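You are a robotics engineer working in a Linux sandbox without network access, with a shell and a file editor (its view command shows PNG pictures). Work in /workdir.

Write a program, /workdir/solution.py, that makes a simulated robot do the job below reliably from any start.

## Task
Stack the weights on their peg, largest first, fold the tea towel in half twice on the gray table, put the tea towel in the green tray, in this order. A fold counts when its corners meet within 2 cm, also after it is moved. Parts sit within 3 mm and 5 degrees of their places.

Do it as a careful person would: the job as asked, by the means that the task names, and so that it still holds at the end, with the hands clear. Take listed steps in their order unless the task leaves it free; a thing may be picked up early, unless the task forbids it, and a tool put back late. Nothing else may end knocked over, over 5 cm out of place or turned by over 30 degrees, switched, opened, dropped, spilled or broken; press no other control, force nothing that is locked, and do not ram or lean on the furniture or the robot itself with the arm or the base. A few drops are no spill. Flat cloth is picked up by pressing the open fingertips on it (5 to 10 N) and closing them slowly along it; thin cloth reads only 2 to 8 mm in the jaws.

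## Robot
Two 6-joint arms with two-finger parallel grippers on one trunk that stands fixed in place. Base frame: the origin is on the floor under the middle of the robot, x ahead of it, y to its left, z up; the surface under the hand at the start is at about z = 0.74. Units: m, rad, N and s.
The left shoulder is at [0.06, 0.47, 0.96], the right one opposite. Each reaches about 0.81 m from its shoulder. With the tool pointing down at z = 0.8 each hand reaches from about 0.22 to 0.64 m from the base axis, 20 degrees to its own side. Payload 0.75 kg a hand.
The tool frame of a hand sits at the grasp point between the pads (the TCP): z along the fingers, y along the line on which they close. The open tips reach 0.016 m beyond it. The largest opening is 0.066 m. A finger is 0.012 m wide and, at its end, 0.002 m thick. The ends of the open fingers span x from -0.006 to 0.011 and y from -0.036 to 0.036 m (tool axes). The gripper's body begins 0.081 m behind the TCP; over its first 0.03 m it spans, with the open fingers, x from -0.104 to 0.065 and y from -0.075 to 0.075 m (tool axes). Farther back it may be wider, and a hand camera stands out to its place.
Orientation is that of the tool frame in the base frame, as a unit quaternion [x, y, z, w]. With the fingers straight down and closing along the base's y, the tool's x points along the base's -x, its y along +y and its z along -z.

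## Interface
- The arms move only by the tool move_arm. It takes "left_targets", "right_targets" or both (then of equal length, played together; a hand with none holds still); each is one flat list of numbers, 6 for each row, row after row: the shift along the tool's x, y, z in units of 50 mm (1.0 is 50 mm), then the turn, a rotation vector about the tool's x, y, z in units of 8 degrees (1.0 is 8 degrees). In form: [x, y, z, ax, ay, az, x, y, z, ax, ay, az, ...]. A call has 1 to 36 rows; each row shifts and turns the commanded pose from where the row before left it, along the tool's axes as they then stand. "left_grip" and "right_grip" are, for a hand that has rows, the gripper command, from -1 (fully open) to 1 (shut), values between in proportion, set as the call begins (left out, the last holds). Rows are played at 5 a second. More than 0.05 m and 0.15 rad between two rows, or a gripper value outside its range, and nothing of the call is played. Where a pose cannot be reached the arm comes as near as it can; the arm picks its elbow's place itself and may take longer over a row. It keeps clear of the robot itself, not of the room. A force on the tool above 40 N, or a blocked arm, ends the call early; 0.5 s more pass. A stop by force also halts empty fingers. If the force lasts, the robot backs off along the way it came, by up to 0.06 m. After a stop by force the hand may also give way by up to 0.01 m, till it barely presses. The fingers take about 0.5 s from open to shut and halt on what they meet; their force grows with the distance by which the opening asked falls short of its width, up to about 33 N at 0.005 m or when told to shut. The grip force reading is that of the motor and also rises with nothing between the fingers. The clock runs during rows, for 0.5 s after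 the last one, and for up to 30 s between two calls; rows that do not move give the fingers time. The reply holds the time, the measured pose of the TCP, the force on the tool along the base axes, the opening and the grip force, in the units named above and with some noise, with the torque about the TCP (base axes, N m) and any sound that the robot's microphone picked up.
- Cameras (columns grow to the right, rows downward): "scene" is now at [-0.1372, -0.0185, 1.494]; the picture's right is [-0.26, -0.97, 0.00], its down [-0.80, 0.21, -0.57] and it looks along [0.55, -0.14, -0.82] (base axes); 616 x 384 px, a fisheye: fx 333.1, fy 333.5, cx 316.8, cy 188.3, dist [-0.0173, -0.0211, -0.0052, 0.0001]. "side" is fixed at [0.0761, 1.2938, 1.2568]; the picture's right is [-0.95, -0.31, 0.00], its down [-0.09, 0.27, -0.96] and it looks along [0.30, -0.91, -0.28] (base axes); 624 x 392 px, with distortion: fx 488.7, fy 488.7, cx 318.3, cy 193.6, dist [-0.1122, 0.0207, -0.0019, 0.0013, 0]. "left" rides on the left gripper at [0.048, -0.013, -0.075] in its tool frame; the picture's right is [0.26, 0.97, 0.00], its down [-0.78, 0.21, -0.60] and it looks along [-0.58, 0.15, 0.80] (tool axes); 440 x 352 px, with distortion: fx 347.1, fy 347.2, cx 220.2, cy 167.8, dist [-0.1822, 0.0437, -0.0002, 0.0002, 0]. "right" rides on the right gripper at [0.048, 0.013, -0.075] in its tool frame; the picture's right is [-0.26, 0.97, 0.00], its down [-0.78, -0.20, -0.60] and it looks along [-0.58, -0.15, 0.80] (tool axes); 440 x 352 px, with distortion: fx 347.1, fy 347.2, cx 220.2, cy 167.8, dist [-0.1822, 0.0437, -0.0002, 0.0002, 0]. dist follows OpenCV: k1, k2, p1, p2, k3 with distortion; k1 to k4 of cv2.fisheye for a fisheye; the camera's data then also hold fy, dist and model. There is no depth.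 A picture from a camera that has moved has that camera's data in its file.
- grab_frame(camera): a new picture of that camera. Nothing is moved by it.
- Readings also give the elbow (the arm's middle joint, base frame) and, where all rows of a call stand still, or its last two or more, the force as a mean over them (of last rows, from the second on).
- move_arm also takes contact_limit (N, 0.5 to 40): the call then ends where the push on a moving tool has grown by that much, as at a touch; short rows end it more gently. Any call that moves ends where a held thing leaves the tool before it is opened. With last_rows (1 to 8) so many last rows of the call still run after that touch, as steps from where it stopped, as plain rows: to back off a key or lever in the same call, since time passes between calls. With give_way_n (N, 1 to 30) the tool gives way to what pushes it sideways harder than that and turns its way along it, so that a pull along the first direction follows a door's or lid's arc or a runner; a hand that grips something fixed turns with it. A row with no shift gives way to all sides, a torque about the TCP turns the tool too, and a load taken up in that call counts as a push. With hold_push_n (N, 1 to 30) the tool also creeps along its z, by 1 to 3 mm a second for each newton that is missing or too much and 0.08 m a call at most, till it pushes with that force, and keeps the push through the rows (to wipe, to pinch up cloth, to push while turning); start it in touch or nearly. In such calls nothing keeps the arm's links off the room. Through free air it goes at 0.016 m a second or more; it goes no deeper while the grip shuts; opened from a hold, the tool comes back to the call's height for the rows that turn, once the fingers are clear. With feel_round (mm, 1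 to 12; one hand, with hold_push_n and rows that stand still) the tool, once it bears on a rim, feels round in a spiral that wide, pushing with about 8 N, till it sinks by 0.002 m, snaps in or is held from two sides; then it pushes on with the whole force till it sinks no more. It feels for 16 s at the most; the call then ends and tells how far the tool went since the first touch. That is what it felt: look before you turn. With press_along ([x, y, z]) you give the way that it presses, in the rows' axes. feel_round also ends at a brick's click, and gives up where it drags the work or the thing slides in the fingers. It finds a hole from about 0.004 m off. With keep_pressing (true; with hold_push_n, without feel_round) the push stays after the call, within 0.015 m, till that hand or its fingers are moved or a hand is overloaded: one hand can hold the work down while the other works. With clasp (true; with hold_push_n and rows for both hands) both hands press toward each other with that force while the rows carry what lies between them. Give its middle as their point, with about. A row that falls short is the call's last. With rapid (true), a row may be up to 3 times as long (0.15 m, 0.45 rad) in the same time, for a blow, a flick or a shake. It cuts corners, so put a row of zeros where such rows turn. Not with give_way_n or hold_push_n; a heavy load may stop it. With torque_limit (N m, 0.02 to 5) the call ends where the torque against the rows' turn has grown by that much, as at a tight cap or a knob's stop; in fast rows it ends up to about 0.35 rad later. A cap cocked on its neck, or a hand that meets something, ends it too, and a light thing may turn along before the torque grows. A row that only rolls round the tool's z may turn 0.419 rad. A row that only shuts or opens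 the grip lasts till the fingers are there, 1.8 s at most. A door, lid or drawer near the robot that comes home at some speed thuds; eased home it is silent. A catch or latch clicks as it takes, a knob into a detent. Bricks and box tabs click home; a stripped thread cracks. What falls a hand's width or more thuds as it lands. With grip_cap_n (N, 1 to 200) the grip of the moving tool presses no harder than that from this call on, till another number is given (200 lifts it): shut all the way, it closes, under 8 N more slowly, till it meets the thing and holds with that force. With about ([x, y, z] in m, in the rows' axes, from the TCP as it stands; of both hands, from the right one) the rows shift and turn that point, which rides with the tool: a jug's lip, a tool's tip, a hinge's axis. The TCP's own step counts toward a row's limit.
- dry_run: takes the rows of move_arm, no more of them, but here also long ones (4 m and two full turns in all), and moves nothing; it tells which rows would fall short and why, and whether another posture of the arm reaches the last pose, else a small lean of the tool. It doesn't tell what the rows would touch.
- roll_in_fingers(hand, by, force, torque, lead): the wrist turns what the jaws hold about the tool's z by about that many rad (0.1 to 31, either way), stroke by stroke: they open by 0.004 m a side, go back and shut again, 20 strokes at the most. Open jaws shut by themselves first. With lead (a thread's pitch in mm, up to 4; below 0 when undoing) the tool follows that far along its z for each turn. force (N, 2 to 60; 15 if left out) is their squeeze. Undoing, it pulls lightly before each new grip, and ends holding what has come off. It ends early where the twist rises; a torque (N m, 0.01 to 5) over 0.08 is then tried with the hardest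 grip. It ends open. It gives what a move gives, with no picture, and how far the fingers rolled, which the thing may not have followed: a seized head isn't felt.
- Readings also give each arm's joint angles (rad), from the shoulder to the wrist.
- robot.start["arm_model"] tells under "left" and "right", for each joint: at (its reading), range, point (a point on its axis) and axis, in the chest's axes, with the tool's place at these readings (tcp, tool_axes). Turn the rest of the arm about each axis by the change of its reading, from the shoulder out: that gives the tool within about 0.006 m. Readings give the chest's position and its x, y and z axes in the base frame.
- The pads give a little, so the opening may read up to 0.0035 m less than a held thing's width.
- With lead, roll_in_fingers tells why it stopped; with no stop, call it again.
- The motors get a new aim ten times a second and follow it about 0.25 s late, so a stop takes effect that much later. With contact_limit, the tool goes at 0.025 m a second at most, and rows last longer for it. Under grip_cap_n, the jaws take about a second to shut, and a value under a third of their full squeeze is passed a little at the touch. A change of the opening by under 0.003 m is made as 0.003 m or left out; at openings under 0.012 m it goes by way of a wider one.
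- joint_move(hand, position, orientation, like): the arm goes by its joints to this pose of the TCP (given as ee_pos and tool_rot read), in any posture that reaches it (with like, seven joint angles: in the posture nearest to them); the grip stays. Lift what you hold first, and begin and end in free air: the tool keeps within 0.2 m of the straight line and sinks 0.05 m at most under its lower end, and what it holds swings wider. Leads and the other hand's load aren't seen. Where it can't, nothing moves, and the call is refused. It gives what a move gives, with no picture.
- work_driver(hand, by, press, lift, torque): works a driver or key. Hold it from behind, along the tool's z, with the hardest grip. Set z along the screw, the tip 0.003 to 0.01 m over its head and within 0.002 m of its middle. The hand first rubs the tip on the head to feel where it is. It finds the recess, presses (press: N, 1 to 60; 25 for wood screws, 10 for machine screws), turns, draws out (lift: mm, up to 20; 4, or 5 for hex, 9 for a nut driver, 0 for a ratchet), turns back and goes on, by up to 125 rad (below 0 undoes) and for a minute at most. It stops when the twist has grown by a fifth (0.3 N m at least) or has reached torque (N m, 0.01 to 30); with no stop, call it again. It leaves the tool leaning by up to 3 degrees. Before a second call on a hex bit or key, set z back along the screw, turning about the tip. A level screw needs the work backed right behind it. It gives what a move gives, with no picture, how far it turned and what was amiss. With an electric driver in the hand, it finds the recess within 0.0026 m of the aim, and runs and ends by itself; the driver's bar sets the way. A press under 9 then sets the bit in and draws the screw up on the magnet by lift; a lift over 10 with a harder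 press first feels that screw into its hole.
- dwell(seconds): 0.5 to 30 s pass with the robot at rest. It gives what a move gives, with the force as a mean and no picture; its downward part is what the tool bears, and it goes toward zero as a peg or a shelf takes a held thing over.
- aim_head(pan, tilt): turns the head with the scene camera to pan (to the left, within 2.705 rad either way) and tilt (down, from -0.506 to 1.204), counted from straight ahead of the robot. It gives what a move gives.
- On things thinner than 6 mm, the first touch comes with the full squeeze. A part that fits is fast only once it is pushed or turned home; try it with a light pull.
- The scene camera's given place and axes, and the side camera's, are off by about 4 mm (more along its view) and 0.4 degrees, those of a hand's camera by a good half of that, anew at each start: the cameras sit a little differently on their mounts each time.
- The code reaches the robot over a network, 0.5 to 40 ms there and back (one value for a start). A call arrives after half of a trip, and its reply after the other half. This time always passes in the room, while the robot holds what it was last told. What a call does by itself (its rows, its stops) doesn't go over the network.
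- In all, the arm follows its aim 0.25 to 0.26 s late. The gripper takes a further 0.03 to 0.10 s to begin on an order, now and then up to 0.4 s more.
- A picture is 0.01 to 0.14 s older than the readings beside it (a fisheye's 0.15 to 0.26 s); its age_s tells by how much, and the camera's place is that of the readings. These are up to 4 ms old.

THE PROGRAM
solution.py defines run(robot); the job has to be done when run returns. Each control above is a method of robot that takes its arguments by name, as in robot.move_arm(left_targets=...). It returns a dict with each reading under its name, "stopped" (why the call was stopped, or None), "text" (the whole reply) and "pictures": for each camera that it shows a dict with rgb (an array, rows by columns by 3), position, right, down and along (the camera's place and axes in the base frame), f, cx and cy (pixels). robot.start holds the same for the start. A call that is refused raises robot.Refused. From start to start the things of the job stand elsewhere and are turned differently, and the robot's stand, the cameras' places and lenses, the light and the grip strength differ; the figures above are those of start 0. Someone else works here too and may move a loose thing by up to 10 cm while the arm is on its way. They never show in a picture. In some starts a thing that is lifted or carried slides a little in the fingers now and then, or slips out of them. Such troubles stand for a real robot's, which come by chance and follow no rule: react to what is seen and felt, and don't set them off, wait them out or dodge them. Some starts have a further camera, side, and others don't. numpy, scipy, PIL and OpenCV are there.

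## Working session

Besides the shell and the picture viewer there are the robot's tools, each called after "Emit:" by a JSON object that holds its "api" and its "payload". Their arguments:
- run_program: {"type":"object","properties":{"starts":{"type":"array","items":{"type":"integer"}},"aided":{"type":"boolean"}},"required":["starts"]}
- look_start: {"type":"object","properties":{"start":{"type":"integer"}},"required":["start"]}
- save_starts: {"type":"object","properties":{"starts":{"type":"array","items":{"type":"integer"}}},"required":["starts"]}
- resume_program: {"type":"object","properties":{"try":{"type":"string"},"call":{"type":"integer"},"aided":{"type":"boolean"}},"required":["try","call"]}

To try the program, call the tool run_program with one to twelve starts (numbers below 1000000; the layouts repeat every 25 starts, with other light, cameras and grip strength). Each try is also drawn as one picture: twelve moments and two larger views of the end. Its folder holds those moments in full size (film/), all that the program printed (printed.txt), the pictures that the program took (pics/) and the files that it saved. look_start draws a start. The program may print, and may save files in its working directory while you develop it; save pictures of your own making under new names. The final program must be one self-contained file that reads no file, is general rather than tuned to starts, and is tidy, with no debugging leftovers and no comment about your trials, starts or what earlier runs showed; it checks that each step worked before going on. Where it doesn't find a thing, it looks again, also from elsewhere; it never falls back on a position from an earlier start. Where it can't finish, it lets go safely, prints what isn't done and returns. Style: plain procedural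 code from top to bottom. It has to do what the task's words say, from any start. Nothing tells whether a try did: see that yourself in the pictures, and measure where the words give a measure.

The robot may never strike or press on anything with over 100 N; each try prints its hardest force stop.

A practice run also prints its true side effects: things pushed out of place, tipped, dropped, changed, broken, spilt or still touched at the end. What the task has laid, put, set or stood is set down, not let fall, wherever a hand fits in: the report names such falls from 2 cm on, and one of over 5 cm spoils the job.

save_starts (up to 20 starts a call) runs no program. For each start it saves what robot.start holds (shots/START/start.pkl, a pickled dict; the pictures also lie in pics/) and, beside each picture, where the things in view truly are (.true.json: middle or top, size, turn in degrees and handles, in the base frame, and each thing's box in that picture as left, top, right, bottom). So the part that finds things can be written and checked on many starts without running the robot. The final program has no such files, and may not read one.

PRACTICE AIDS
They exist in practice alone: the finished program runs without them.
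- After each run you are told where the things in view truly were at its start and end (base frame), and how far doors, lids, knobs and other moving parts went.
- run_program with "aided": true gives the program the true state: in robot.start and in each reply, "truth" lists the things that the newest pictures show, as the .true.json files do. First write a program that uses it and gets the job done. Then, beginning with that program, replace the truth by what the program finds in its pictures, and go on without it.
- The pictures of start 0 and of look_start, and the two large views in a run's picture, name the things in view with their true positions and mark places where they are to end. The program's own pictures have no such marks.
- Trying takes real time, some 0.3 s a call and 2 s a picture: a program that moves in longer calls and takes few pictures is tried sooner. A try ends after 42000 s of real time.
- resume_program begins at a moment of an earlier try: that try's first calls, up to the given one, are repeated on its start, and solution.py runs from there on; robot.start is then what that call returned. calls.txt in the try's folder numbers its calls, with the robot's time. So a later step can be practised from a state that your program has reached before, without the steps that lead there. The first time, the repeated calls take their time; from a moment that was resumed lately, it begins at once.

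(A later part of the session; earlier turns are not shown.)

```bash
cd /workdir && cat src/10_head.py src/20_geom.py src/30_motion.py src/70_main.py
```

```text
"""Stack the ring weights on their peg, fold the tea towel twice and lay it in the green tray."""
import cv2
import numpy as np
from scipy.linalg import block_diag
from scipy.optimize import least_squares
from scipy.spatial.transform import Rotation

AHEAD, LEFT, UP = np.eye(3)
TABLE_Z = 0.74

JOINTS = [0, 1, 3, 4, 5, 6]
REACH = 0.585
OPENING = 0.066
FINGERTIPS = np.array([0.003, 0.0, 0.016])
FINGER_CORNER = np.array([0.009, 0.033, 0.016])

WEIGHTS = ["blue", "orange", "purple", "yellow", "red"]
RADIUS = dict(blue=0.029, orange=0.0255, purple=0.022, yellow=0.0185, red=0.015, stand=0.04)
HUE = dict(blue=(222, 15), orange=(24, 8), purple=(264, 17), yellow=(52, 9), red=(2, 12), stand=(26, 8), board=(34, 14))
THICKNESS, BORE = 0.014, 0.006
BASE_HEIGHT, PEG_TOP, PEG_RADIUS = 0.012, 0.092, 0.005
WEIGHT_HOLD = np.array([0.003, 0.0, 0.0113])
SAFE_HEIGHT = 0.14
BOARD_HALF = np.array([0.15, 0.095])
BOARD_HEIGHT = 0.009

TOWEL_LENGTH, TOWEL_WIDTH = 0.443, 0.316
STRIPE = 0.0067
STRIPE_INSET, CROSSING_SPAN = 0.043, 0.2365
END_HOLD, END_DEPTH, END_LEAN = 0.07, 0.023, -0.2
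TRAY_HALF = np.array([0.135, 0.115])
TRAY_HEIGHT = 0.03


class Trouble(Exception):
    """A step of the job could not be done."""
# ---------------------------------------------------------------- geometry

def unit(v):
    v = np.asarray(v, float)
    return v / (np.linalg.norm(v, axis=-1, keepdims=True) + 1e-12)


def turn(vector):
    return cv2.Rodrigues(np.asarray(vector, float))[0]


def turn_vector(matrix):
    return Rotation.from_matrix(matrix).as_rotvec()


def swing(a, b):
    """The smallest turn that takes one direction to another."""
    return turn(unit(np.cross(a, b)) * np.arccos(np.clip(unit(a) @ unit(b), -1, 1)))


def frame(position, rotation=np.eye(3)):
    pose = np.eye(4)
    pose[:3, :3], pose[:3, 3] = rotation, position
    return pose


def carry(pose, points):
    return np.asarray(points) @ pose[:3, :3].T + pose[:3, 3]


def shifted(pose, by):
    return frame(pose[:3, 3] + by, pose[:3, :3])


def between(a, b, part):
    turned = turn(part * turn_vector(b[:3, :3] @ a[:3, :3].T)) @ a[:3, :3]
    return frame(a[:3, 3] + part * (b[:3, 3] - a[:3, 3]), turned)


def heading(angle):
    return np.array([np.cos(angle), np.sin(angle), 0.0])


def bearing(vector):
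    return np.arctan2(vector[1], vector[0])


def on_table(point, height=0.0):
    return np.array([point[0], point[1], TABLE_Z + height])


def pointing(along, closing):
    """Tool axes with the fingers along one direction, closing as nearly as can be along another."""
    along = unit(along)
    closing = unit(closing - along * (closing @ along))
    return np.c_[np.cross(closing, along), closing, along]


def attitude(yaw, lean=0.0, toward=None):
    """Tool axes with the hand camera facing `yaw` and the fingers leaning from straight down `toward` a bearing."""
    pivot = np.cross(heading(yaw if toward is None else toward), UP)
    return turn(lean * pivot) @ turn(yaw * UP) @ np.diag([-1.0, 1.0, -1.0])


# ---------------------------------------------------------------- cameras

def reported_pose(picture):
    axes = np.array([picture["right"], picture["down"], picture["along"]]).T
    return frame(picture["position"], Rotation.from_matrix(axes).as_matrix())


def project(picture, points, pose=None):
    """Pixels of base-frame points; what the lens cannot see lands far outside the picture."""
    pose = picture["pose"] if pose is None else pose
    local = (np.asarray(points) - pose[:3, 3]) @ pose[:3, :3]
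    depth = np.maximum(local[..., 2], 1e-4)
    x, y, k = local[..., 0] / depth, local[..., 1] / depth, picture["dist"]
    r2 = x * x + y * y + 1e-12
    if picture["model"] == "fisheye":
        t = np.arctan(np.sqrt(r2))
        gain = t * np.polyval([k[3], k[2], k[1], k[0], 1.0], t * t) / np.sqrt(r2)
        u, v = x * gain, y * gain
    else:
        x, y, r2 = np.clip(x, -3, 3), np.clip(y, -3, 3), np.minimum(r2, 2.0)
        gain = 1 + r2 * (k[0] + r2 * (k[1] + r2 * k[4]))
        u = x * gain + 2 * k[2] * x * y + k[3] * (r2 + 2 * x * x)
        v = y * gain + k[2] * (r2 + 2 * y * y) + 2 * k[3] * x * y
    return np.stack([u * picture["f"] + picture["cx"], v * picture["fy"] + picture["cy"]], -1)


def rays(picture, pixels, pose=None):
    pose = picture["pose"] if pose is None else pose
    lens = np.array([[picture["f"], 0, picture["cx"]], [0, picture["fy"], picture["cy"]], [0, 0, 1.0]])
    pixels, k = np.asarray(pixels, float).reshape(-1, 1, 2), np.asarray(picture["dist"], float)
    if picture["model"] == "fisheye":
        flat = cv2.fisheye.undistortPoints(pixels, lens, k)
    else:
        flat = cv2.undistortPointsIter(pixels, lens, k, None, None, (cv2.TERM_CRITERIA_COUNT, 20, 0))
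    return unit(np.c_[flat.reshape(-1, 2), np.ones(len(flat))]) @ pose[:3, :3].T


def on_level(picture, pixels, z, pose=None):
    """Where the rays of these pixels meet the level plane at height z."""
    pose = picture["pose"] if pose is None else pose
    way = rays(picture, pixels, pose)
    return pose[:3, 3] + way * ((z - pose[2, 3]) / np.minimum(way[:, 2], -1e-3))[:, None]


def sample(image, pixels, outside=0):
    pixels = np.asarray(pixels, np.float32)
    return cv2.remap(image, pixels[..., 0], pixels[..., 1], cv2.INTER_LINEAR, borderValue=(outside,) * 4)


# ---------------------------------------------------------------- arm kinematics

def make_arm(robot, hand):
    start, model = robot.start, robot.start["arm_model"][hand]
    chest = frame(start["chest position"], Rotation.from_matrix(np.array(start["chest axes"]).T).as_matrix())
    tool = chest @ frame(model["tcp"], Rotation.from_matrix(np.array(model["tool_axes"]).T).as_matrix())
    at = np.array(model["at"])[JOINTS]
    arm = dict(hand=hand, at=at, q=at.copy(), range=np.array(model["range"])[JOINTS], tool=tool,
               axes=unit(np.array(model["axis"])[JOINTS]) @ chest[:3, :3].T,
               points=carry(chest, np.array(model["point"])[JOINTS]),
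               given_mount=np.linalg.inv(tool) @ reported_pose(start["pictures"][hand]),
               errors=np.zeros(14), way=np.zeros(6), trim=np.zeros(6), aim=tool)
    arm["range"][2, 0] = 0.3
    arm["range"][5] *= 0.99
    arm["shoulder"], arm["wrist"] = arm["points"][1], np.linalg.norm(tool[:3, 3] - arm["points"][4])
    take_reading(arm, start)
    return arm


def forward(arm, q):
    """Tool pose and Jacobian at these joint angles."""
    rotation, shift, axes, points = np.eye(3), np.zeros(3), [], []
    for axis, point, angle in zip(arm["axes"], arm["points"], q - arm["at"]):
        axes.append(rotation @ axis)
        points.append(rotation @ point + shift)
        rotation = rotation @ turn(axis * angle)
        shift = points[-1] - rotation @ point
    pose = frame(shift, rotation) @ arm["tool"]
    return pose, np.vstack([np.cross(axes, pose[:3, 3] - points).T, np.transpose(axes)])


def inverse(arm, pose, q):
    """Joint angles near q that bring the tool to the pose, or as near as they can."""
    for _ in range(25):
        now, jacobian = forward(arm, q)
        miss = np.r_[pose[:3, 3] - now[:3, 3], turn_vector(pose[:3, :3] @ now[:3, :3].T)]
        if np.abs(miss).max() < 2e-5:
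            break
        step = np.linalg.solve(jacobian.T @ jacobian + 1e-6 * np.eye(6), jacobian.T @ miss)
        q = q + step * min(1.0, 0.4 / np.abs(step).max())
        q[:5] = np.clip(q[:5], *arm["range"][:5].T)
    return q


def joint_errors(q, errors):
    """True minus read joint angles: fixed offsets, and the sag of shoulder and elbow as the arm reaches out."""
    forearm = np.sin(q[1] + q[2])
    return errors[:6] + np.array([0, errors[12] * (np.sin(q[1]) + forearm - 1.3), errors[13] * (forearm - 1), 0, 0, 0])


def true_pose(arm, q, errors=None):
    return forward(arm, q + joint_errors(q, arm["errors"] if errors is None else errors))[0]


def camera_mount(arm, errors):
    given = arm["given_mount"]
    return frame(given[:3, 3] + errors[6:9], turn(errors[9:12]) @ given[:3, :3])


def take_reading(arm, reply):
    hand = arm["hand"]
    arm["read"] = frame(reply[hand + "_ee_pos"], Rotation.from_quat(reply[hand + "_tool_rot"]).as_matrix())
    arm["q"] = inverse(arm, arm["read"], np.array(reply[hand + "_joint angles"])[JOINTS])
    arm["pose"] = true_pose(arm, arm["q"])
    arm["width"], arm["squeeze"] = reply[hand + "_width"], reply[hand + "_grasp_force"]
    arm["force"] = np.array(reply[hand + "_ft_force"])


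def overreach(arm, pose):
    """How far the wrist would be beyond its comfortable range; negative within it."""
    out = pose[:3, 3] - arm["wrist"] * pose[:3, 2] - arm["shoulder"]
    return np.linalg.norm(out) + 0.3 * max(0.0, -out[2] - 0.02) - REACH


def drawn_in(arm, pose, margin=0.01):
    """The pose, shifted toward the shoulder as far as reaching it needs."""
    for _ in range(3):
        inward = -heading(bearing(pose[:3, 3] - arm["wrist"] * pose[:3, 2] - arm["shoulder"]))
        pose = shifted(pose, max(0.0, overreach(arm, pose) + margin) * inward)
    return pose


def fingertips(arm):
    return carry(arm["pose"], FINGERTIPS)


def tips_at(point, axes):
    return frame(point - axes @ FINGERTIPS, axes)


def leaned_out(arm, point, axes, pivot=None, margin=0.004):
    """The pose with the fingertips at a point, leaning outward about the pivot as far as reaching it needs."""
    outward = unit(np.cross(point - arm["shoulder"], UP))
    pivot = outward if pivot is None else pivot * np.sign(pivot @ outward)
    for lean in np.arange(0, 1.0, 0.02):
        pose = tips_at(point, turn(pivot * lean) @ axes)
        if overreach(arm, pose) < -margin:
            break
    return pose
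# ---------------------------------------------------------------- motion

def play(robot, plans, widths=None, **options):
    """Play equally long lists of aims, given as (arm, aims). Returns why the motion was stopped, or None."""
    for first in range(0, len(plans[0][1]), 36):
        call = dict(options)
        for k, (arm, aims) in enumerate(plans):
            rows = []
            for aim in aims[first:first + 36]:
                step = np.linalg.inv(arm["aim"]) @ aim
                shift, twist = step[:3, 3], turn_vector(step[:3, :3])
                part = min(1.0, 0.049 / (np.linalg.norm(shift) + 1e-9), 0.145 / (np.linalg.norm(twist) + 1e-9))
                rows += [*(part * shift / 0.05), *(part * twist / np.radians(8))]
                arm["aim"] = arm["aim"] @ frame(part * shift, turn(part * twist))
            call[arm["hand"] + "_targets"] = [round(float(v), 6) for v in rows]
            if widths is not None:
                call[arm["hand"] + "_grip"] = float(np.clip(1 - 2 * widths[k] / OPENING, -1, 1))
        reply = robot.move_arm(**call)
        stopped = reply["stopped"]
        for arm, _ in plans:
            take_reading(arm, reply)
            short = any(key.startswith(arm["hand"]) and "out of reach" in key for key in reply)
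            if short and np.linalg.norm(arm["aim"][:3, 3] - arm["read"][:3, 3]) > 0.025:
                stopped = stopped or f"the {arm['hand']} hand cannot reach its goal"
            if short or reply["stopped"]:
                arm["aim"], arm["way"] = arm["read"], np.zeros(6)
        if stopped:
            return stopped
    return None


def joint_lag(q, way):
    """How far friction and gravity keep each joint from its aim, for joints that last turned this way."""
    out = np.sin(q[1] + 0.2) + np.sin(q[1] + q[2]) - 1.1
    return np.array([0.0025, 0.015 + 0.006 * out, 0.008, 0.003, 0.003, 0.003]) * way - [0, 0.003 + 0.02 * out, 0, 0, 0, 0]


def lead_aims(arm, poses):
    """Aims that take the true tool along these poses: each joint is led by as much as it lags."""
    q, aims = arm["q"], []
    for pose in poses:
        goal = inverse(arm, pose, q + joint_errors(q, arm["errors"])) - joint_errors(q, arm["errors"])
        arm["way"] = np.clip(arm["way"] + (goal - q) / 0.002, -1, 1)
        aims.append(forward(arm, np.clip(goal + joint_lag(goal, arm["way"]) + arm["trim"], *arm["range"].T))[0])
        q = goal
    return aims


def learn_trim(arm):
    """After a move through free air, note the part of the lag that joint_lag does not explain."""
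    lag = inverse(arm, arm["aim"], arm["q"]) - arm["q"]
    arm["trim"] += 0.7 * (np.clip(lag - joint_lag(arm["q"], arm["way"]), -0.06, 0.06) - arm["trim"])


def travel(robot, routes, speed=0.2, rest=1, widths=None, free=True, **options):
    """Move arms together through equally many waypoints, given as (arm, poses), easing in and out."""
    paths = [[arm["pose"]] + list(poses) for arm, poses in routes]
    legs = [max(max(np.linalg.norm(path[i + 1][:3, 3] - path[i][:3, 3]) / speed,
                    np.linalg.norm(turn_vector(path[i + 1][:3, :3] @ path[i][:3, :3].T)) / min(0.6, 6 * speed))
                for path in paths) for i in range(len(paths[0]) - 1)]
    marks = np.r_[0, np.cumsum(np.maximum(legs, 1e-6))]
    count = int(np.ceil(marks[-1] * 5)) + 1
    pace = np.minimum(1.0, 0.5 * np.minimum(np.arange(count) + 1, count - np.arange(count)))
    places = np.interp(np.cumsum(pace) / pace.sum() * marks[-1], marks, np.arange(len(marks)))
    plans = []
    for (arm, _), path in zip(routes, paths):
        index = np.minimum(places.astype(int), len(legs) - 1)
        aims = lead_aims(arm, [drawn_in(arm, between(path[i], path[i + 1], at - i), -0.008) for i, at in zip(index, places)])
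        plans.append((arm, aims + aims[-1:] * rest))
    stopped = play(robot, plans, widths, **options)
    if free and not stopped:
        for arm, _ in routes:
            learn_trim(arm)
    return stopped


def settle(robot, goals, within=0.001, tries=4):
    """Nudge hands, given as (arm, pose), till their readings show them at the pose."""
    for _ in range(tries):
        plans = []
        for arm, pose in goals:
            miss = pose[:3, 3] - arm["pose"][:3, 3]
            if np.linalg.norm(miss * [1, 1, 0.7]) < within:
                continue
            levers, step = forward(arm, arm["q"])[1][:3], np.zeros(6)
            steer = max([0, 1, 4], [0, 1, 3], key=lambda joints: abs(np.linalg.det(levers[:, joints])))
            step[steer] = np.clip(np.linalg.lstsq(levers[:, steer], miss, rcond=0.06)[0], -0.04, 0.04)
            step *= np.abs(step) * np.linalg.norm(levers, axis=0) > 0.5 * within
            way = np.where(step == 0, arm["way"], np.clip(arm["way"] + 1.5 * np.sign(step), -1, 1))
            step += joint_lag(arm["q"], way) - joint_lag(arm["q"], arm["way"])
            arm["way"] = way
            plans.append((arm, [forward(arm, inverse(arm, arm["aim"], arm["q"]) + step)[0]] * 2))
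        if not plans:
            return None
        stopped = play(robot, plans)
        if stopped:
            return stopped
    return None


def try_go(robot, arm, *poses, width=None, **options):
    return travel(robot, [(arm, poses)], widths=None if width is None else [width], **options)


def ease_down(robot, arm, pose):
    """Lower the hand gently to a pose or onto what is in its way. Returns how far above the pose it has stayed."""
    for _ in range(3):
        height = arm["pose"][2, 3]
        if not try_go(robot, arm, pose, speed=0.025, free=False, contact_limit=16) or height - arm["pose"][2, 3] < 0.002:
            break
    return arm["pose"][2, 3] - pose[2, 3]


def demand(stopped):
    if stopped:
        raise Trouble(stopped)


def go(robot, arm, *poses, **options):
    demand(try_go(robot, arm, *poses, **options))


def set_jaws(robot, arms, width, rows=3, **options):
    return play(robot, [(arm, [arm["aim"]] * rows) for arm in arms], [width] * len(arms), **options)


def hand_picture(robot, arm):
    picture = dict(robot.grab_frame(camera=arm["hand"])["pictures"][arm["hand"]])
    picture["q"] = inverse(arm, reported_pose(picture) @ np.linalg.inv(arm["given_mount"]), arm["q"])
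    picture["tool"] = true_pose(arm, picture["q"])
    picture["pose"] = picture["tool"] @ camera_mount(arm, arm["errors"])
    picture["hand"], picture["width"] = arm["hand"], arm["width"]
    return picture


def scene_picture(robot, head):
    picture = dict(robot.grab_frame(camera="scene")["pictures"]["scene"])
    picture["pose"] = reported_pose(picture) @ head
    return picture


def park(robot, arms):
    """Lift the hands and take them out of the head camera's view of the table."""
    routes = []
    for arm in arms:
        lifted = shifted(arm["pose"], max(0.0, TABLE_Z + 0.17 - arm["pose"][2, 3]) * UP)
        routes.append((arm, [lifted, frame([0.27, 1.4 * arm["shoulder"][1], TABLE_Z + 0.27], attitude(0.0))]))
    travel(robot, routes, widths=[OPENING] * len(arms))
# ---------------------------------------------------------------- the job

def let_go(robot, arms):
    """Set down whatever the hands hold and take them away."""
    for arm in arms:
        if arm["squeeze"] > 3 and arm["width"] > 0.0008:
            ease_down(robot, arm, shifted(arm["pose"], on_table(fingertips(arm), 0.01) - fingertips(arm)))
            set_jaws(robot, [arm], min(OPENING, arm["width"] + 0.02))
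    park(robot, arms)


def run(robot):
    arms = [make_arm(robot, hand) for hand in ("left", "right")]
    undone = ["stacking the weights", "folding the tea towel", "putting the tea towel in the tray"]
    try:
        head = calibrate(robot, arms)
        note('cal', arms=arms, head=head)  #D
        stand = stack_weights(robot, arms[0], head)
        note('stand', stand=stand)  #D
        undone.pop(0)
        crossing, out = fold_towel(robot, arms, head, stand)
        undone.pop(0)
        put_in_tray(robot, arms, head, crossing, out)
        print("The weights are stacked and the folded tea towel lies in the tray.")
    except (Trouble, robot.Refused) as trouble:
        print(f"Not done: {', '.join(undone)} ({trouble}).")
        let_go(robot, arms)
```

```bash
cd /workdir && sed -n 40,112p src/60_towel.py; cat src/36_stripes.py; cat dev/hooks.py
```

```text
def drag_cloth(robot, arm, point, shift, yaw):
    """Press the open fingertips on the cloth and slide it over the table."""
    pose = leaned_out(arm, on_table(point), attitude(yaw), np.cross(UP, heading(yaw)), 0.02)
    go(robot, arm, shifted(pose, 0.17 * UP), shifted(pose, 0.04 * UP), width=0.05)
    go(robot, arm, shifted(pose, 0.008 * UP), speed=0.06)
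    press_down(robot, [arm], 9)
    play(robot, [(arm, [shifted(arm["aim"], part * shift) for part in np.linspace(0.1, 1, 10)])])
    go(robot, arm, shifted(arm["pose"], 0.04 * UP), speed=0.06)
    park(robot, [arm])


def rolled(out, roll, lean=0.0):
    """Tool axes that close along `out`, with the hand tipped over that way by `roll` and the fingers leaning ahead."""
    return turn(roll * np.cross(UP, out)) @ attitude(bearing(np.cross(UP, out)), lean)


# ---------------------------------------------------------------- folding the towel

def flat_towel_crossings(picture):
    """The crossings of the stripes as [left, right] of [near, far], or None."""
    towel = find_flat_towel(picture)
    if towel is None:
        return None
    along = towel["axes"][0] * np.sign(towel["axes"][0][1])
    across = np.cross(along, UP)
    found = [find_crossing(picture, towel["middle"] + side * (TOWEL_LENGTH / 2 - STRIPE_INSET) * along
                           + far * (TOWEL_WIDTH / 2 - STRIPE_INSET) * across, along, across)
             for side in (1, -1) for far in (-1, 1)]
    hidden = [k for k, place in enumerate(found) if place is None]
    if len(hidden) > 1:
        return None
    for k in hidden:
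        found[k] = found[k ^ 1] + found[k ^ 2] - found[k ^ 3]
    return np.reshape(found, (2, 2, 3))


def pinch_middle_line(robot, arms, head, stack):
    """Pinch the flat towel at both ends of its long middle line. Returns the picture taken beforehand."""
    for push, opening in ((13, 0.041), (14, 0.043), (15, 0.044), (16, 0.045), (17, 0.046), (18, 0.047)):
        park(robot, arms)
        picture = scene_picture(robot, head)
        crossings = flat_towel_crossings(picture)
        if crossings is None:
            continue
        along = unit(crossings[0].mean(0) - crossings[1].mean(0))
        across = np.cross(along, UP)
        rucks = CROSSING_SPAN - (crossings[:, 1] - crossings[:, 0]) @ across
        print('rucks', mm(rucks))  #D
        if rucks.max() > 0.011:
            k = rucks.argmax()
            drag_cloth(robot, arms[k], crossings[k, 0], -(rucks[k] + 0.012) * across, bearing(across))
            continue
        grasps = []
        for arm, ends, side, outward, lean in zip(arms, crossings, (1, -1), (0.007, 0.011), (0.2, 0.5)):
            point = on_table(ends.mean(0) + 0.002 * across + side * outward * along)
            poses = [leaned_out(arm, point, attitude(bearing(-side * along), lean - less), across, 0.02) for less in np.arange(0, 0.55, 0.1)]
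            grasps.append((arm, max(poses, key=lambda pose: min(hand_gap(pose, opening, stack), 0.01))))
            print('gaps', mm([hand_gap(pose, opening, stack) for pose in poses]))  #D
        report(robot, arms, 'flat', [carry(pose, FINGERTIPS) for _, pose in grasps])  #D
        demand(travel(robot, [(arm, [shifted(pose, 0.17 * UP), shifted(pose, 0.06 * UP)]) for arm, pose in grasps],
                      widths=[opening] * 2))
        check = scene_picture(robot, head)
        if all(find_crossing(check, place, along, across, 0.005) is None for place in crossings[:, 0]):
            continue
        demand(travel(robot, [(arm, [shifted(pose, 0.006 * UP)]) for arm, pose in grasps], speed=0.08))
        press_down(robot, arms, push)
        smooth = close_slowly(robot, arms, [*np.linspace(opening, 0.014, 4)[1:], 0.0])
        report(robot, arms, 'pinch')  #D
        if smooth and all(holds_cloth(arm) for arm in arms):
            return picture
        set_jaws(robot, arms, opening)
def find_crossing(picture, near, along, across, radius=0.045):
    """The middle of the crossing of the double stripes that lies near a point, in the plane of two directions; or None."""
    steps = np.arange(-radius - 0.022, radius + 0.022, 0.001)
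    grid = near + steps[:, None, None] * along + steps[None, :, None] * across
    green = np.clip((greenness(balanced(picture["rgb"])) - 0.04) / 0.27, 0, 1) * ~finger_mask(picture)
    green = sample(green.astype(np.float32), project(picture, grid))
    u, v = np.mgrid[-22:23, -22:23]
    score = np.linalg.norm(grid - near, axis=2) < radius
    for middle in (0, np.pi / 2):
        best = 0
        for angle in middle + np.linspace(-0.5, 0.5, 11):
            band = np.abs(u * np.cos(angle) + v * np.sin(angle)) * 0.001 / STRIPE
            stripes, window = np.exp(-2 * (band - 1) ** 2) + np.exp(-2 * (band + 1) ** 2), np.hypot(u, v) < 22.5
            kernel = window * (stripes - stripes[window].mean())
            best = np.maximum(best, cv2.filter2D(green, -1, kernel / kernel[kernel > 0].sum()))
        score = score * np.sqrt(best)
    peak = np.unravel_index(score.argmax(), score.shape)
    print('crossing', score[peak].round(2), (grid[peak] * 1000).round(1), ((grid[peak] - near) * 1000).round(1))  #D
    return grid[peak] if score[peak] > 0.17 else None


def stripe_way(picture, crossing, way):
    """The level direction, near a given one, in which a double stripe runs from a crossing."""
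    ways = np.array([turn(angle * UP) @ way for angle in np.arange(-0.4, 0.4, 0.005)])
    lines, aside = crossing + ways[:, None] * np.arange(0.03, 0.12, 0.002)[:, None], STRIPE * np.cross(UP, way)
    green = greenness(balanced(picture["rgb"]))
    return ways[sum(sample(green, project(picture, lines + side * aside)) for side in (1, -1)).sum(1).argmax()]
# ---- dev hooks
import pickle as _pk, traceback as _tb, time as _time
_LOG=[]
_VARS={0:1,5:2,10:3,24:1,15:1,11:2,22:2,9:1,6:3,3:1,12:2,14:3}
_OUT=open('out.txt','w'); _print=print
def print(*a): _print('[%d %.0fs]'%(_R.n,_R.t),*a,file=_OUT,flush=True)
def note(tag,**kw):
    import copy
    _LOG.append(('note',tag,copy.deepcopy(kw)))
class _Rob:
    def __init__(s,r): s._r=r; s.start=r.start; s.Refused=r.Refused; s.n=0; s.t=0; s.truth={t['name']:t for t in r.start.get('truth',[])}
    def __getattr__(s,n):
        def f(**kw):
            r=getattr(s._r,n)(**kw); s.n+=1; s.last=r
            s.t=r.get('time_s',s.t)
            s.truth.update({t['name']:t for t in r.get('truth',[])})
            _LOG.append((n,kw,r))
            if r.get('stopped'): print('   [call %d stopped: %s]'%(s.n,r['stopped']))
            for k in r:
                if 'sound' in k or 'heard' in k or 'reach' in k: print('   [call %d %s: %s]'%(s.n,k,r[k]))
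            return r
        return f
_run=run
def run(robot):
    global _R,VAR
    _t={t['name']:t for t in robot.start.get('truth',[])}.get('blue pattern weight'); _L={0: [0.38, 0.424], 1: [0.6, 0.478], 2: [0.34, 0.391], 3: [0.366, 0.374], 4: [0.33, 0.34], 5: [0.335, 0.278], 6: [0.395, 0.423], 7: [0.425, 0.473], 8: [0.297, 0.421], 9: [0.456, 0.31], 10: [0.453, 0.34], 11: [0.549, 0.372], 12: [0.345, 0.386], 13: [0.484, 0.282], 14: [0.313, 0.407], 15: [0.32, 0.391], 16: [0.293, 0.385], 17: [0.281, 0.365], 18: [0.306, 0.373], 19: [0.326, 0.388], 20: [0.293, 0.388], 21: [0.299, 0.386], 22: [0.387, 0.432], 23: [0.285, 0.384], 24: [0.301, 0.292]}
    VAR=_VARS.get(min(_L,key=lambda s:np.abs(np.array(_L[s])-_t['centre'][:2]).sum()) if _t else -1,1)
    np.set_printoptions(suppress=True,linewidth=200,precision=4)
    _LOG.append(('start',{},robot.start)); t0=_time.time(); _R=_Rob(robot)
    print('VAR',VAR)
    try: _run(_R)
    except Exception: print(_tb.format_exc()); _print(_tb.format_exc()[-400:])
    _pk.dump(_LOG,open('log.pkl','wb'))
    print('real %.0f s, cpu %.0f s'%(_time.time()-t0,_time.process_time()))

def mm(v): return str(np.round(np.asarray(v)*1000).astype(int).tolist()).replace(' ','')
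def report(robot,arms,tag,extra=None):
    if 'tea towel' not in robot.truth: print('**',tag,[round(a['width']*1000,1) for a in arms],'' if extra is None else mm(extra)); return
    robot.grab_frame(camera='right'); robot.grab_frame(camera='scene')
    T=robot.truth['tea towel']; C=np.array(T['own_corners'])
    print('**',tag,'pairs',mm([C[0]-C[3],C[1]-C[2]]),'e',mm((C[0]+C[3]-C[1]-C[2])/2),'spread',mm(np.linalg.norm(C[:,None]-C,axis=2).max()),'at',mm((C[0]+C[3])[:2]/2),T['top_z'],T['lies_open'],[round(a['width']*1000,1) for a in arms],'' if extra is None else mm(extra))

def wreport(robot,arm,tag,kind,pose,stand=None):
    f=lambda v:str((np.asarray(v)*1000).round(1).tolist()).replace(' ','')
    note('w',what=tag,kind=kind,pose=pose,stand=stand,hand=arm['pose'])
    s=['##',tag,kind,'w%.1f'%(arm['width']*1000),'F',str(arm['force'].round().astype(int).tolist()).replace(' ','')]
    if tag in('held','over','at'): h=np.linalg.inv(arm['pose'])@pose; s+=['inhand',f(h[:3,3]),np.degrees(h[:2,2]).round(1)]
    if stand is not None: s+=['est',f((np.linalg.inv(stand)@pose)[:3,3])]
    if 'peg stand' in robot.truth:
        if tag in('over','in','seat','hover','set'): robot.grab_frame(camera='scene' if tag=='over' else 'left')
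        t=robot.truth.get('peg stand' if kind=='stand' else kind+' pattern weight')
        if t:
            s+=['err',f(carry(pose,[0,0,.046*(kind=='stand')])-t['centre']),'tilt %.0f/%d'%(np.degrees(np.arccos(pose[2,2])),t['tilt'])]
            if stand is not None: S=robot.truth['peg stand']; s+=['true',mm(np.array(t['centre'])-S['centre']+[0,0,.046]),S['tilt']]
    print(*s)
```

```bash
cd /workdir/dev && cat csum.py tags.py zoom.py tg.py mkresume.py build.py ed.py; python3 wsum.py 031 74
```

```text
# csum.py RUN [tags]: corner offsets in the packet's own frame (x across, y toward the tail) at the report tags
import sys,glob,re
from rep import *
def q(v): return ','.join(str(int(round(x*1000))) for x in v)
tags=(sys.argv[2] if len(sys.argv)>2 else 'fold2,t-shut,t-gate,t-over,t-down,tray').split(',')
for d in sorted(glob.glob(f'/workdir/runs/{sys.argv[1]}_start*')):
    L=[x for x in pickle.load(open(d+'/log.pkl','rb'))[1:] if x[0]!='note']; out=[]
    for l in open(d+'/out.txt'):
        m=re.match(r'\[(\d+) \S+ \*\* (\S+)',l)
        if m and m[2] in tags:
            T=[t for n,k,r in L[:int(m[1])] for t in r.get('truth',[]) if t['name']=='tea towel'][-1]; C=np.array(T['own_corners'])
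            y=unit((C.mean(0)-T['centre'])*[1,1,0]); y=turn(-.62*UP)@y; x=np.cross(y,UP); C2=C@np.c_[x,y]
            out.append(f"{m[2]} e{q((C2[0]+C2[3]-C2[1]-C2[2])/2)}"+(f" p {q(C2[0]-C2[3])} {q(C2[1]-C2[2])} s{q([np.linalg.norm(C[:,None]-C,axis=2).max()])} yaw{np.degrees(bearing(x)):.0f}" if m[2] in(tags[0],tags[-1]) else ''))
    print(d.split('start')[1],' | '.join(out))
import sys,re
from rep import *
# tags.py RUN starts tags(regex) cams cols scale
import os; os.path.exists("/workdir/view/a.png") and os.remove("/workdir/view/a.png")
run,starts,pat,cams,cols,scale=sys.argv[1:7]; ims=[];lb=[]
for s in starts.split(','):
    r=f'{run}_start{s}'; arms,P=pics(load(r))
    for l in open(f'/workdir/runs/{r}/out.txt'):
        m=re.match(r'\[(\d+) \d+s\] \*\* (\S+)',l)
        if m and re.fullmatch(pat,m[2]) and (len(sys.argv)<8 or int(sys.argv[7])<=int(m[1])<=int(sys.argv[8])):
            for cam in cams.split(','):
                Q=[p for p in P if p['hand']==cam and int(m[1])-4<p['call']<=int(m[1])]
                if not Q: continue
                p=Q[-1]; im=bgr(p); T=p['T']['tea towel']; c=np.mean(T['corners'],0); c[2]=(T['top_z']+.76)/2; px=project(p,[c])[0]
                if cam in('side','scene'):
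                    k=int(p['f']*.5/np.linalg.norm(c-p['pose'][:3,3])); im=cv2.resize(cv2.getRectSubPix(im,(k,int(k*.8)),(float(px[0]),float(px[1]))),(440,352),interpolation=cv2.INTER_CUBIC)
                im=np.clip(im*(235/np.percentile(im,98)),0,255).astype(np.uint8)
                ims.append(im); lb.append(f'{s} {m[2]} {cam} {p["call"]}')
print(len(ims)); mont(ims,int(cols),'/workdir/view/a.png',float(scale),lb)
# zoom.py run_start,run_start tags corner(0..3|L|R) size
from tg import *
ims=[];lb=[]
for r in sys.argv[1].split(','):
    T=tagsof(r.replace(':','_start'))
    for t in sys.argv[2].split(','):
        p=T[t]['scene']; w=sys.argv[3]; C=T[t]['C']
        c=(fingertips(T[t]['arms']['LR'.index(w)])*2+C[[0,3] if w=='L' else [1,2]].sum(0))/4 if t in('pinch','hang','fold1') else C[[0,3] if w=='L' else [1,2]].mean(0)+[.07,0,0]
        px=project(p,[c])[0]; k=int(p['f']*float(sys.argv[4])/np.linalg.norm(c-p['pose'][:3,3]))
        im=cv2.resize(cv2.getRectSubPix(bgr(p),(k,k),(float(px[0]),float(px[1]))),(420,420),interpolation=cv2.INTER_CUBIC).astype(float)
        im=np.clip(im/np.percentile(im,98),0,1)**2*250; ims.append(im.astype(np.uint8)); lb.append(r+' '+t)
mont(ims,len(sys.argv[2].split(',')),'/workdir/view/a.png',1,lb)
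from kn import *
import glob
def tagsof(r):
    f=f'/tmp/tg_{r}.pkl'
    try: return pickle.load(open(f,'rb'))
    except Exception:
        arms,P,tags=cpics(r); pickle.dump(tags,open(f,'wb')); return tags
def each(runs):
    for d in sorted(sum((glob.glob(f'/workdir/runs/{r}_start*') for r in runs.split(',')),[])):
        lib.print=lambda *a:0
        yield d[14:],tagsof(d[14:])
# mkresume.py RUN CALL -> exp/res.py with resumed(robot) -> arms, head
from kn import *
import base64
run,call=sys.argv[1],int(sys.argv[2]); L=load(run); rob=types.SimpleNamespace(start=L[0][2]); arms=[make_arm(rob,h) for h in('left','right')]
cal=[r for n,k,r in L if n=='note' and k=='cal']
if cal:
    head=cal[-1]['head']
    for a,b in zip(arms,cal[-1]['arms']): a['errors']=b['errors']; a['white']=b.get('white')
else:
    s,SP=known_start(rob,arms); p=[r for n,k,r in L if n=='grab_frame' and k['camera']=='scene'][0]
    rob.grab_frame=lambda camera:p; lib.print=lambda *a:0; head=known_head(rob,s,SP)
    arms[0]['white']=np.median([white_of(r['pictures']['left']['rgb']) for n,k,r in L if n=='grab_frame' and k['camera']=='left'],0)
c=0;W=[]
for n,kw,r in L[1:]:
    if n=='note':
        if kw=='w': W.append(r)
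        continue
    c+=1
    if c>call: break
    for a in arms:
        if a['hand']+'_targets' in kw:
            for row in np.reshape(kw[a['hand']+'_targets'],(-1,6)): a['aim']=a['aim']@frame(row[:3]*.05,turn(row[3:]*np.radians(8)))
            take_reading(a,r)
            if r['stopped'] or any(k.startswith(a['hand']) and 'out of reach' in k for k in r): a['aim']=a['read']
b=base64.b64encode(pickle.dumps((arms,head,W[-4:]))).decode()
open('/workdir/exp/res.py','w').write(f"def resumed(robot):\n    import pickle,base64\n    return pickle.loads(base64.b64decode('{b}'))\n")
import sys,glob,os
os.chdir('/workdir')
parts=[open(f).read().strip('\n') for f in sorted(glob.glob('src/*.py'))]
lib='\n\n\n'.join(parts)+'\n'
open('dev/lib.py','w').write(lib+'\ndef note(*a,**k): pass\n')
if len(sys.argv)>1 and sys.argv[1]=='final':
    lib='\n'.join(l for l in lib.split('\n') if not l.rstrip().endswith('#D'))
    open('solution.py','w').write(lib)
elif len(sys.argv)>1:
    extra=''.join('\n\n'+open(f).read() for f in sys.argv[1:] if f!='dev')
    open('solution.py','w').write(lib+extra+'\n\n'+open('dev/hooks.py').read())
def sub(f,a,b):
    f='/workdir/'+f; s=open(f).read(); assert s.count(a)==1,(f,s.count(a),a); open(f,'w').write(s.replace(a,b))
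def fn(f,name,new):
    "replace a whole top-level function"
    import re
    f='/workdir/'+f; s=open(f).read(); m=re.search(r'^def %s\(.*?(?=\n\n\n|\Z)'%name,s,re.S|re.M); assert m,(f,name)
    s=s[:m.start()]+new.strip('\n')+s[m.end():] if new else s[:m.start()]+s[m.end():].lstrip('\n')
    open(f,'w').write(s.rstrip('\n')+'\n')
== 031_start74
48 peg[0,0,0]t0 moved
67 peg[-15,0,0]t1 blu[0,0,2]p8 in[0,-1,84] seat[-1,-1,20]
104 peg[-14,0,0]t0 ora[0,1,3]p10 in[0,-1,83] seat[-1,-1,32]
142 peg[-14,0,0]t1 pur[-1,1,1]p9 in[0,0,83] seat[-1,0,47]
177 peg[-14,0,0]t0
199 peg[-15,0,0]t0
222 peg[-14,0,0]t0
243 peg[-14,-1,0]t1
268 peg[-14,0,0]t1
291 peg[-14,0,0]t1
316 peg[-14,0,1]t1
339 peg[-14,0,0]t1
360 peg[-14,0,0]t1 yel[-1,1,2]p14 SLID[0,0,1,-22,-14,5] in[1,0,85] seat[1,0,63]
392 peg[-14,0,0]t0 red[-2,1,2]p9 in[1,0,84] seat[1,-1,77]
432 peg[-15,0,0]t0
```

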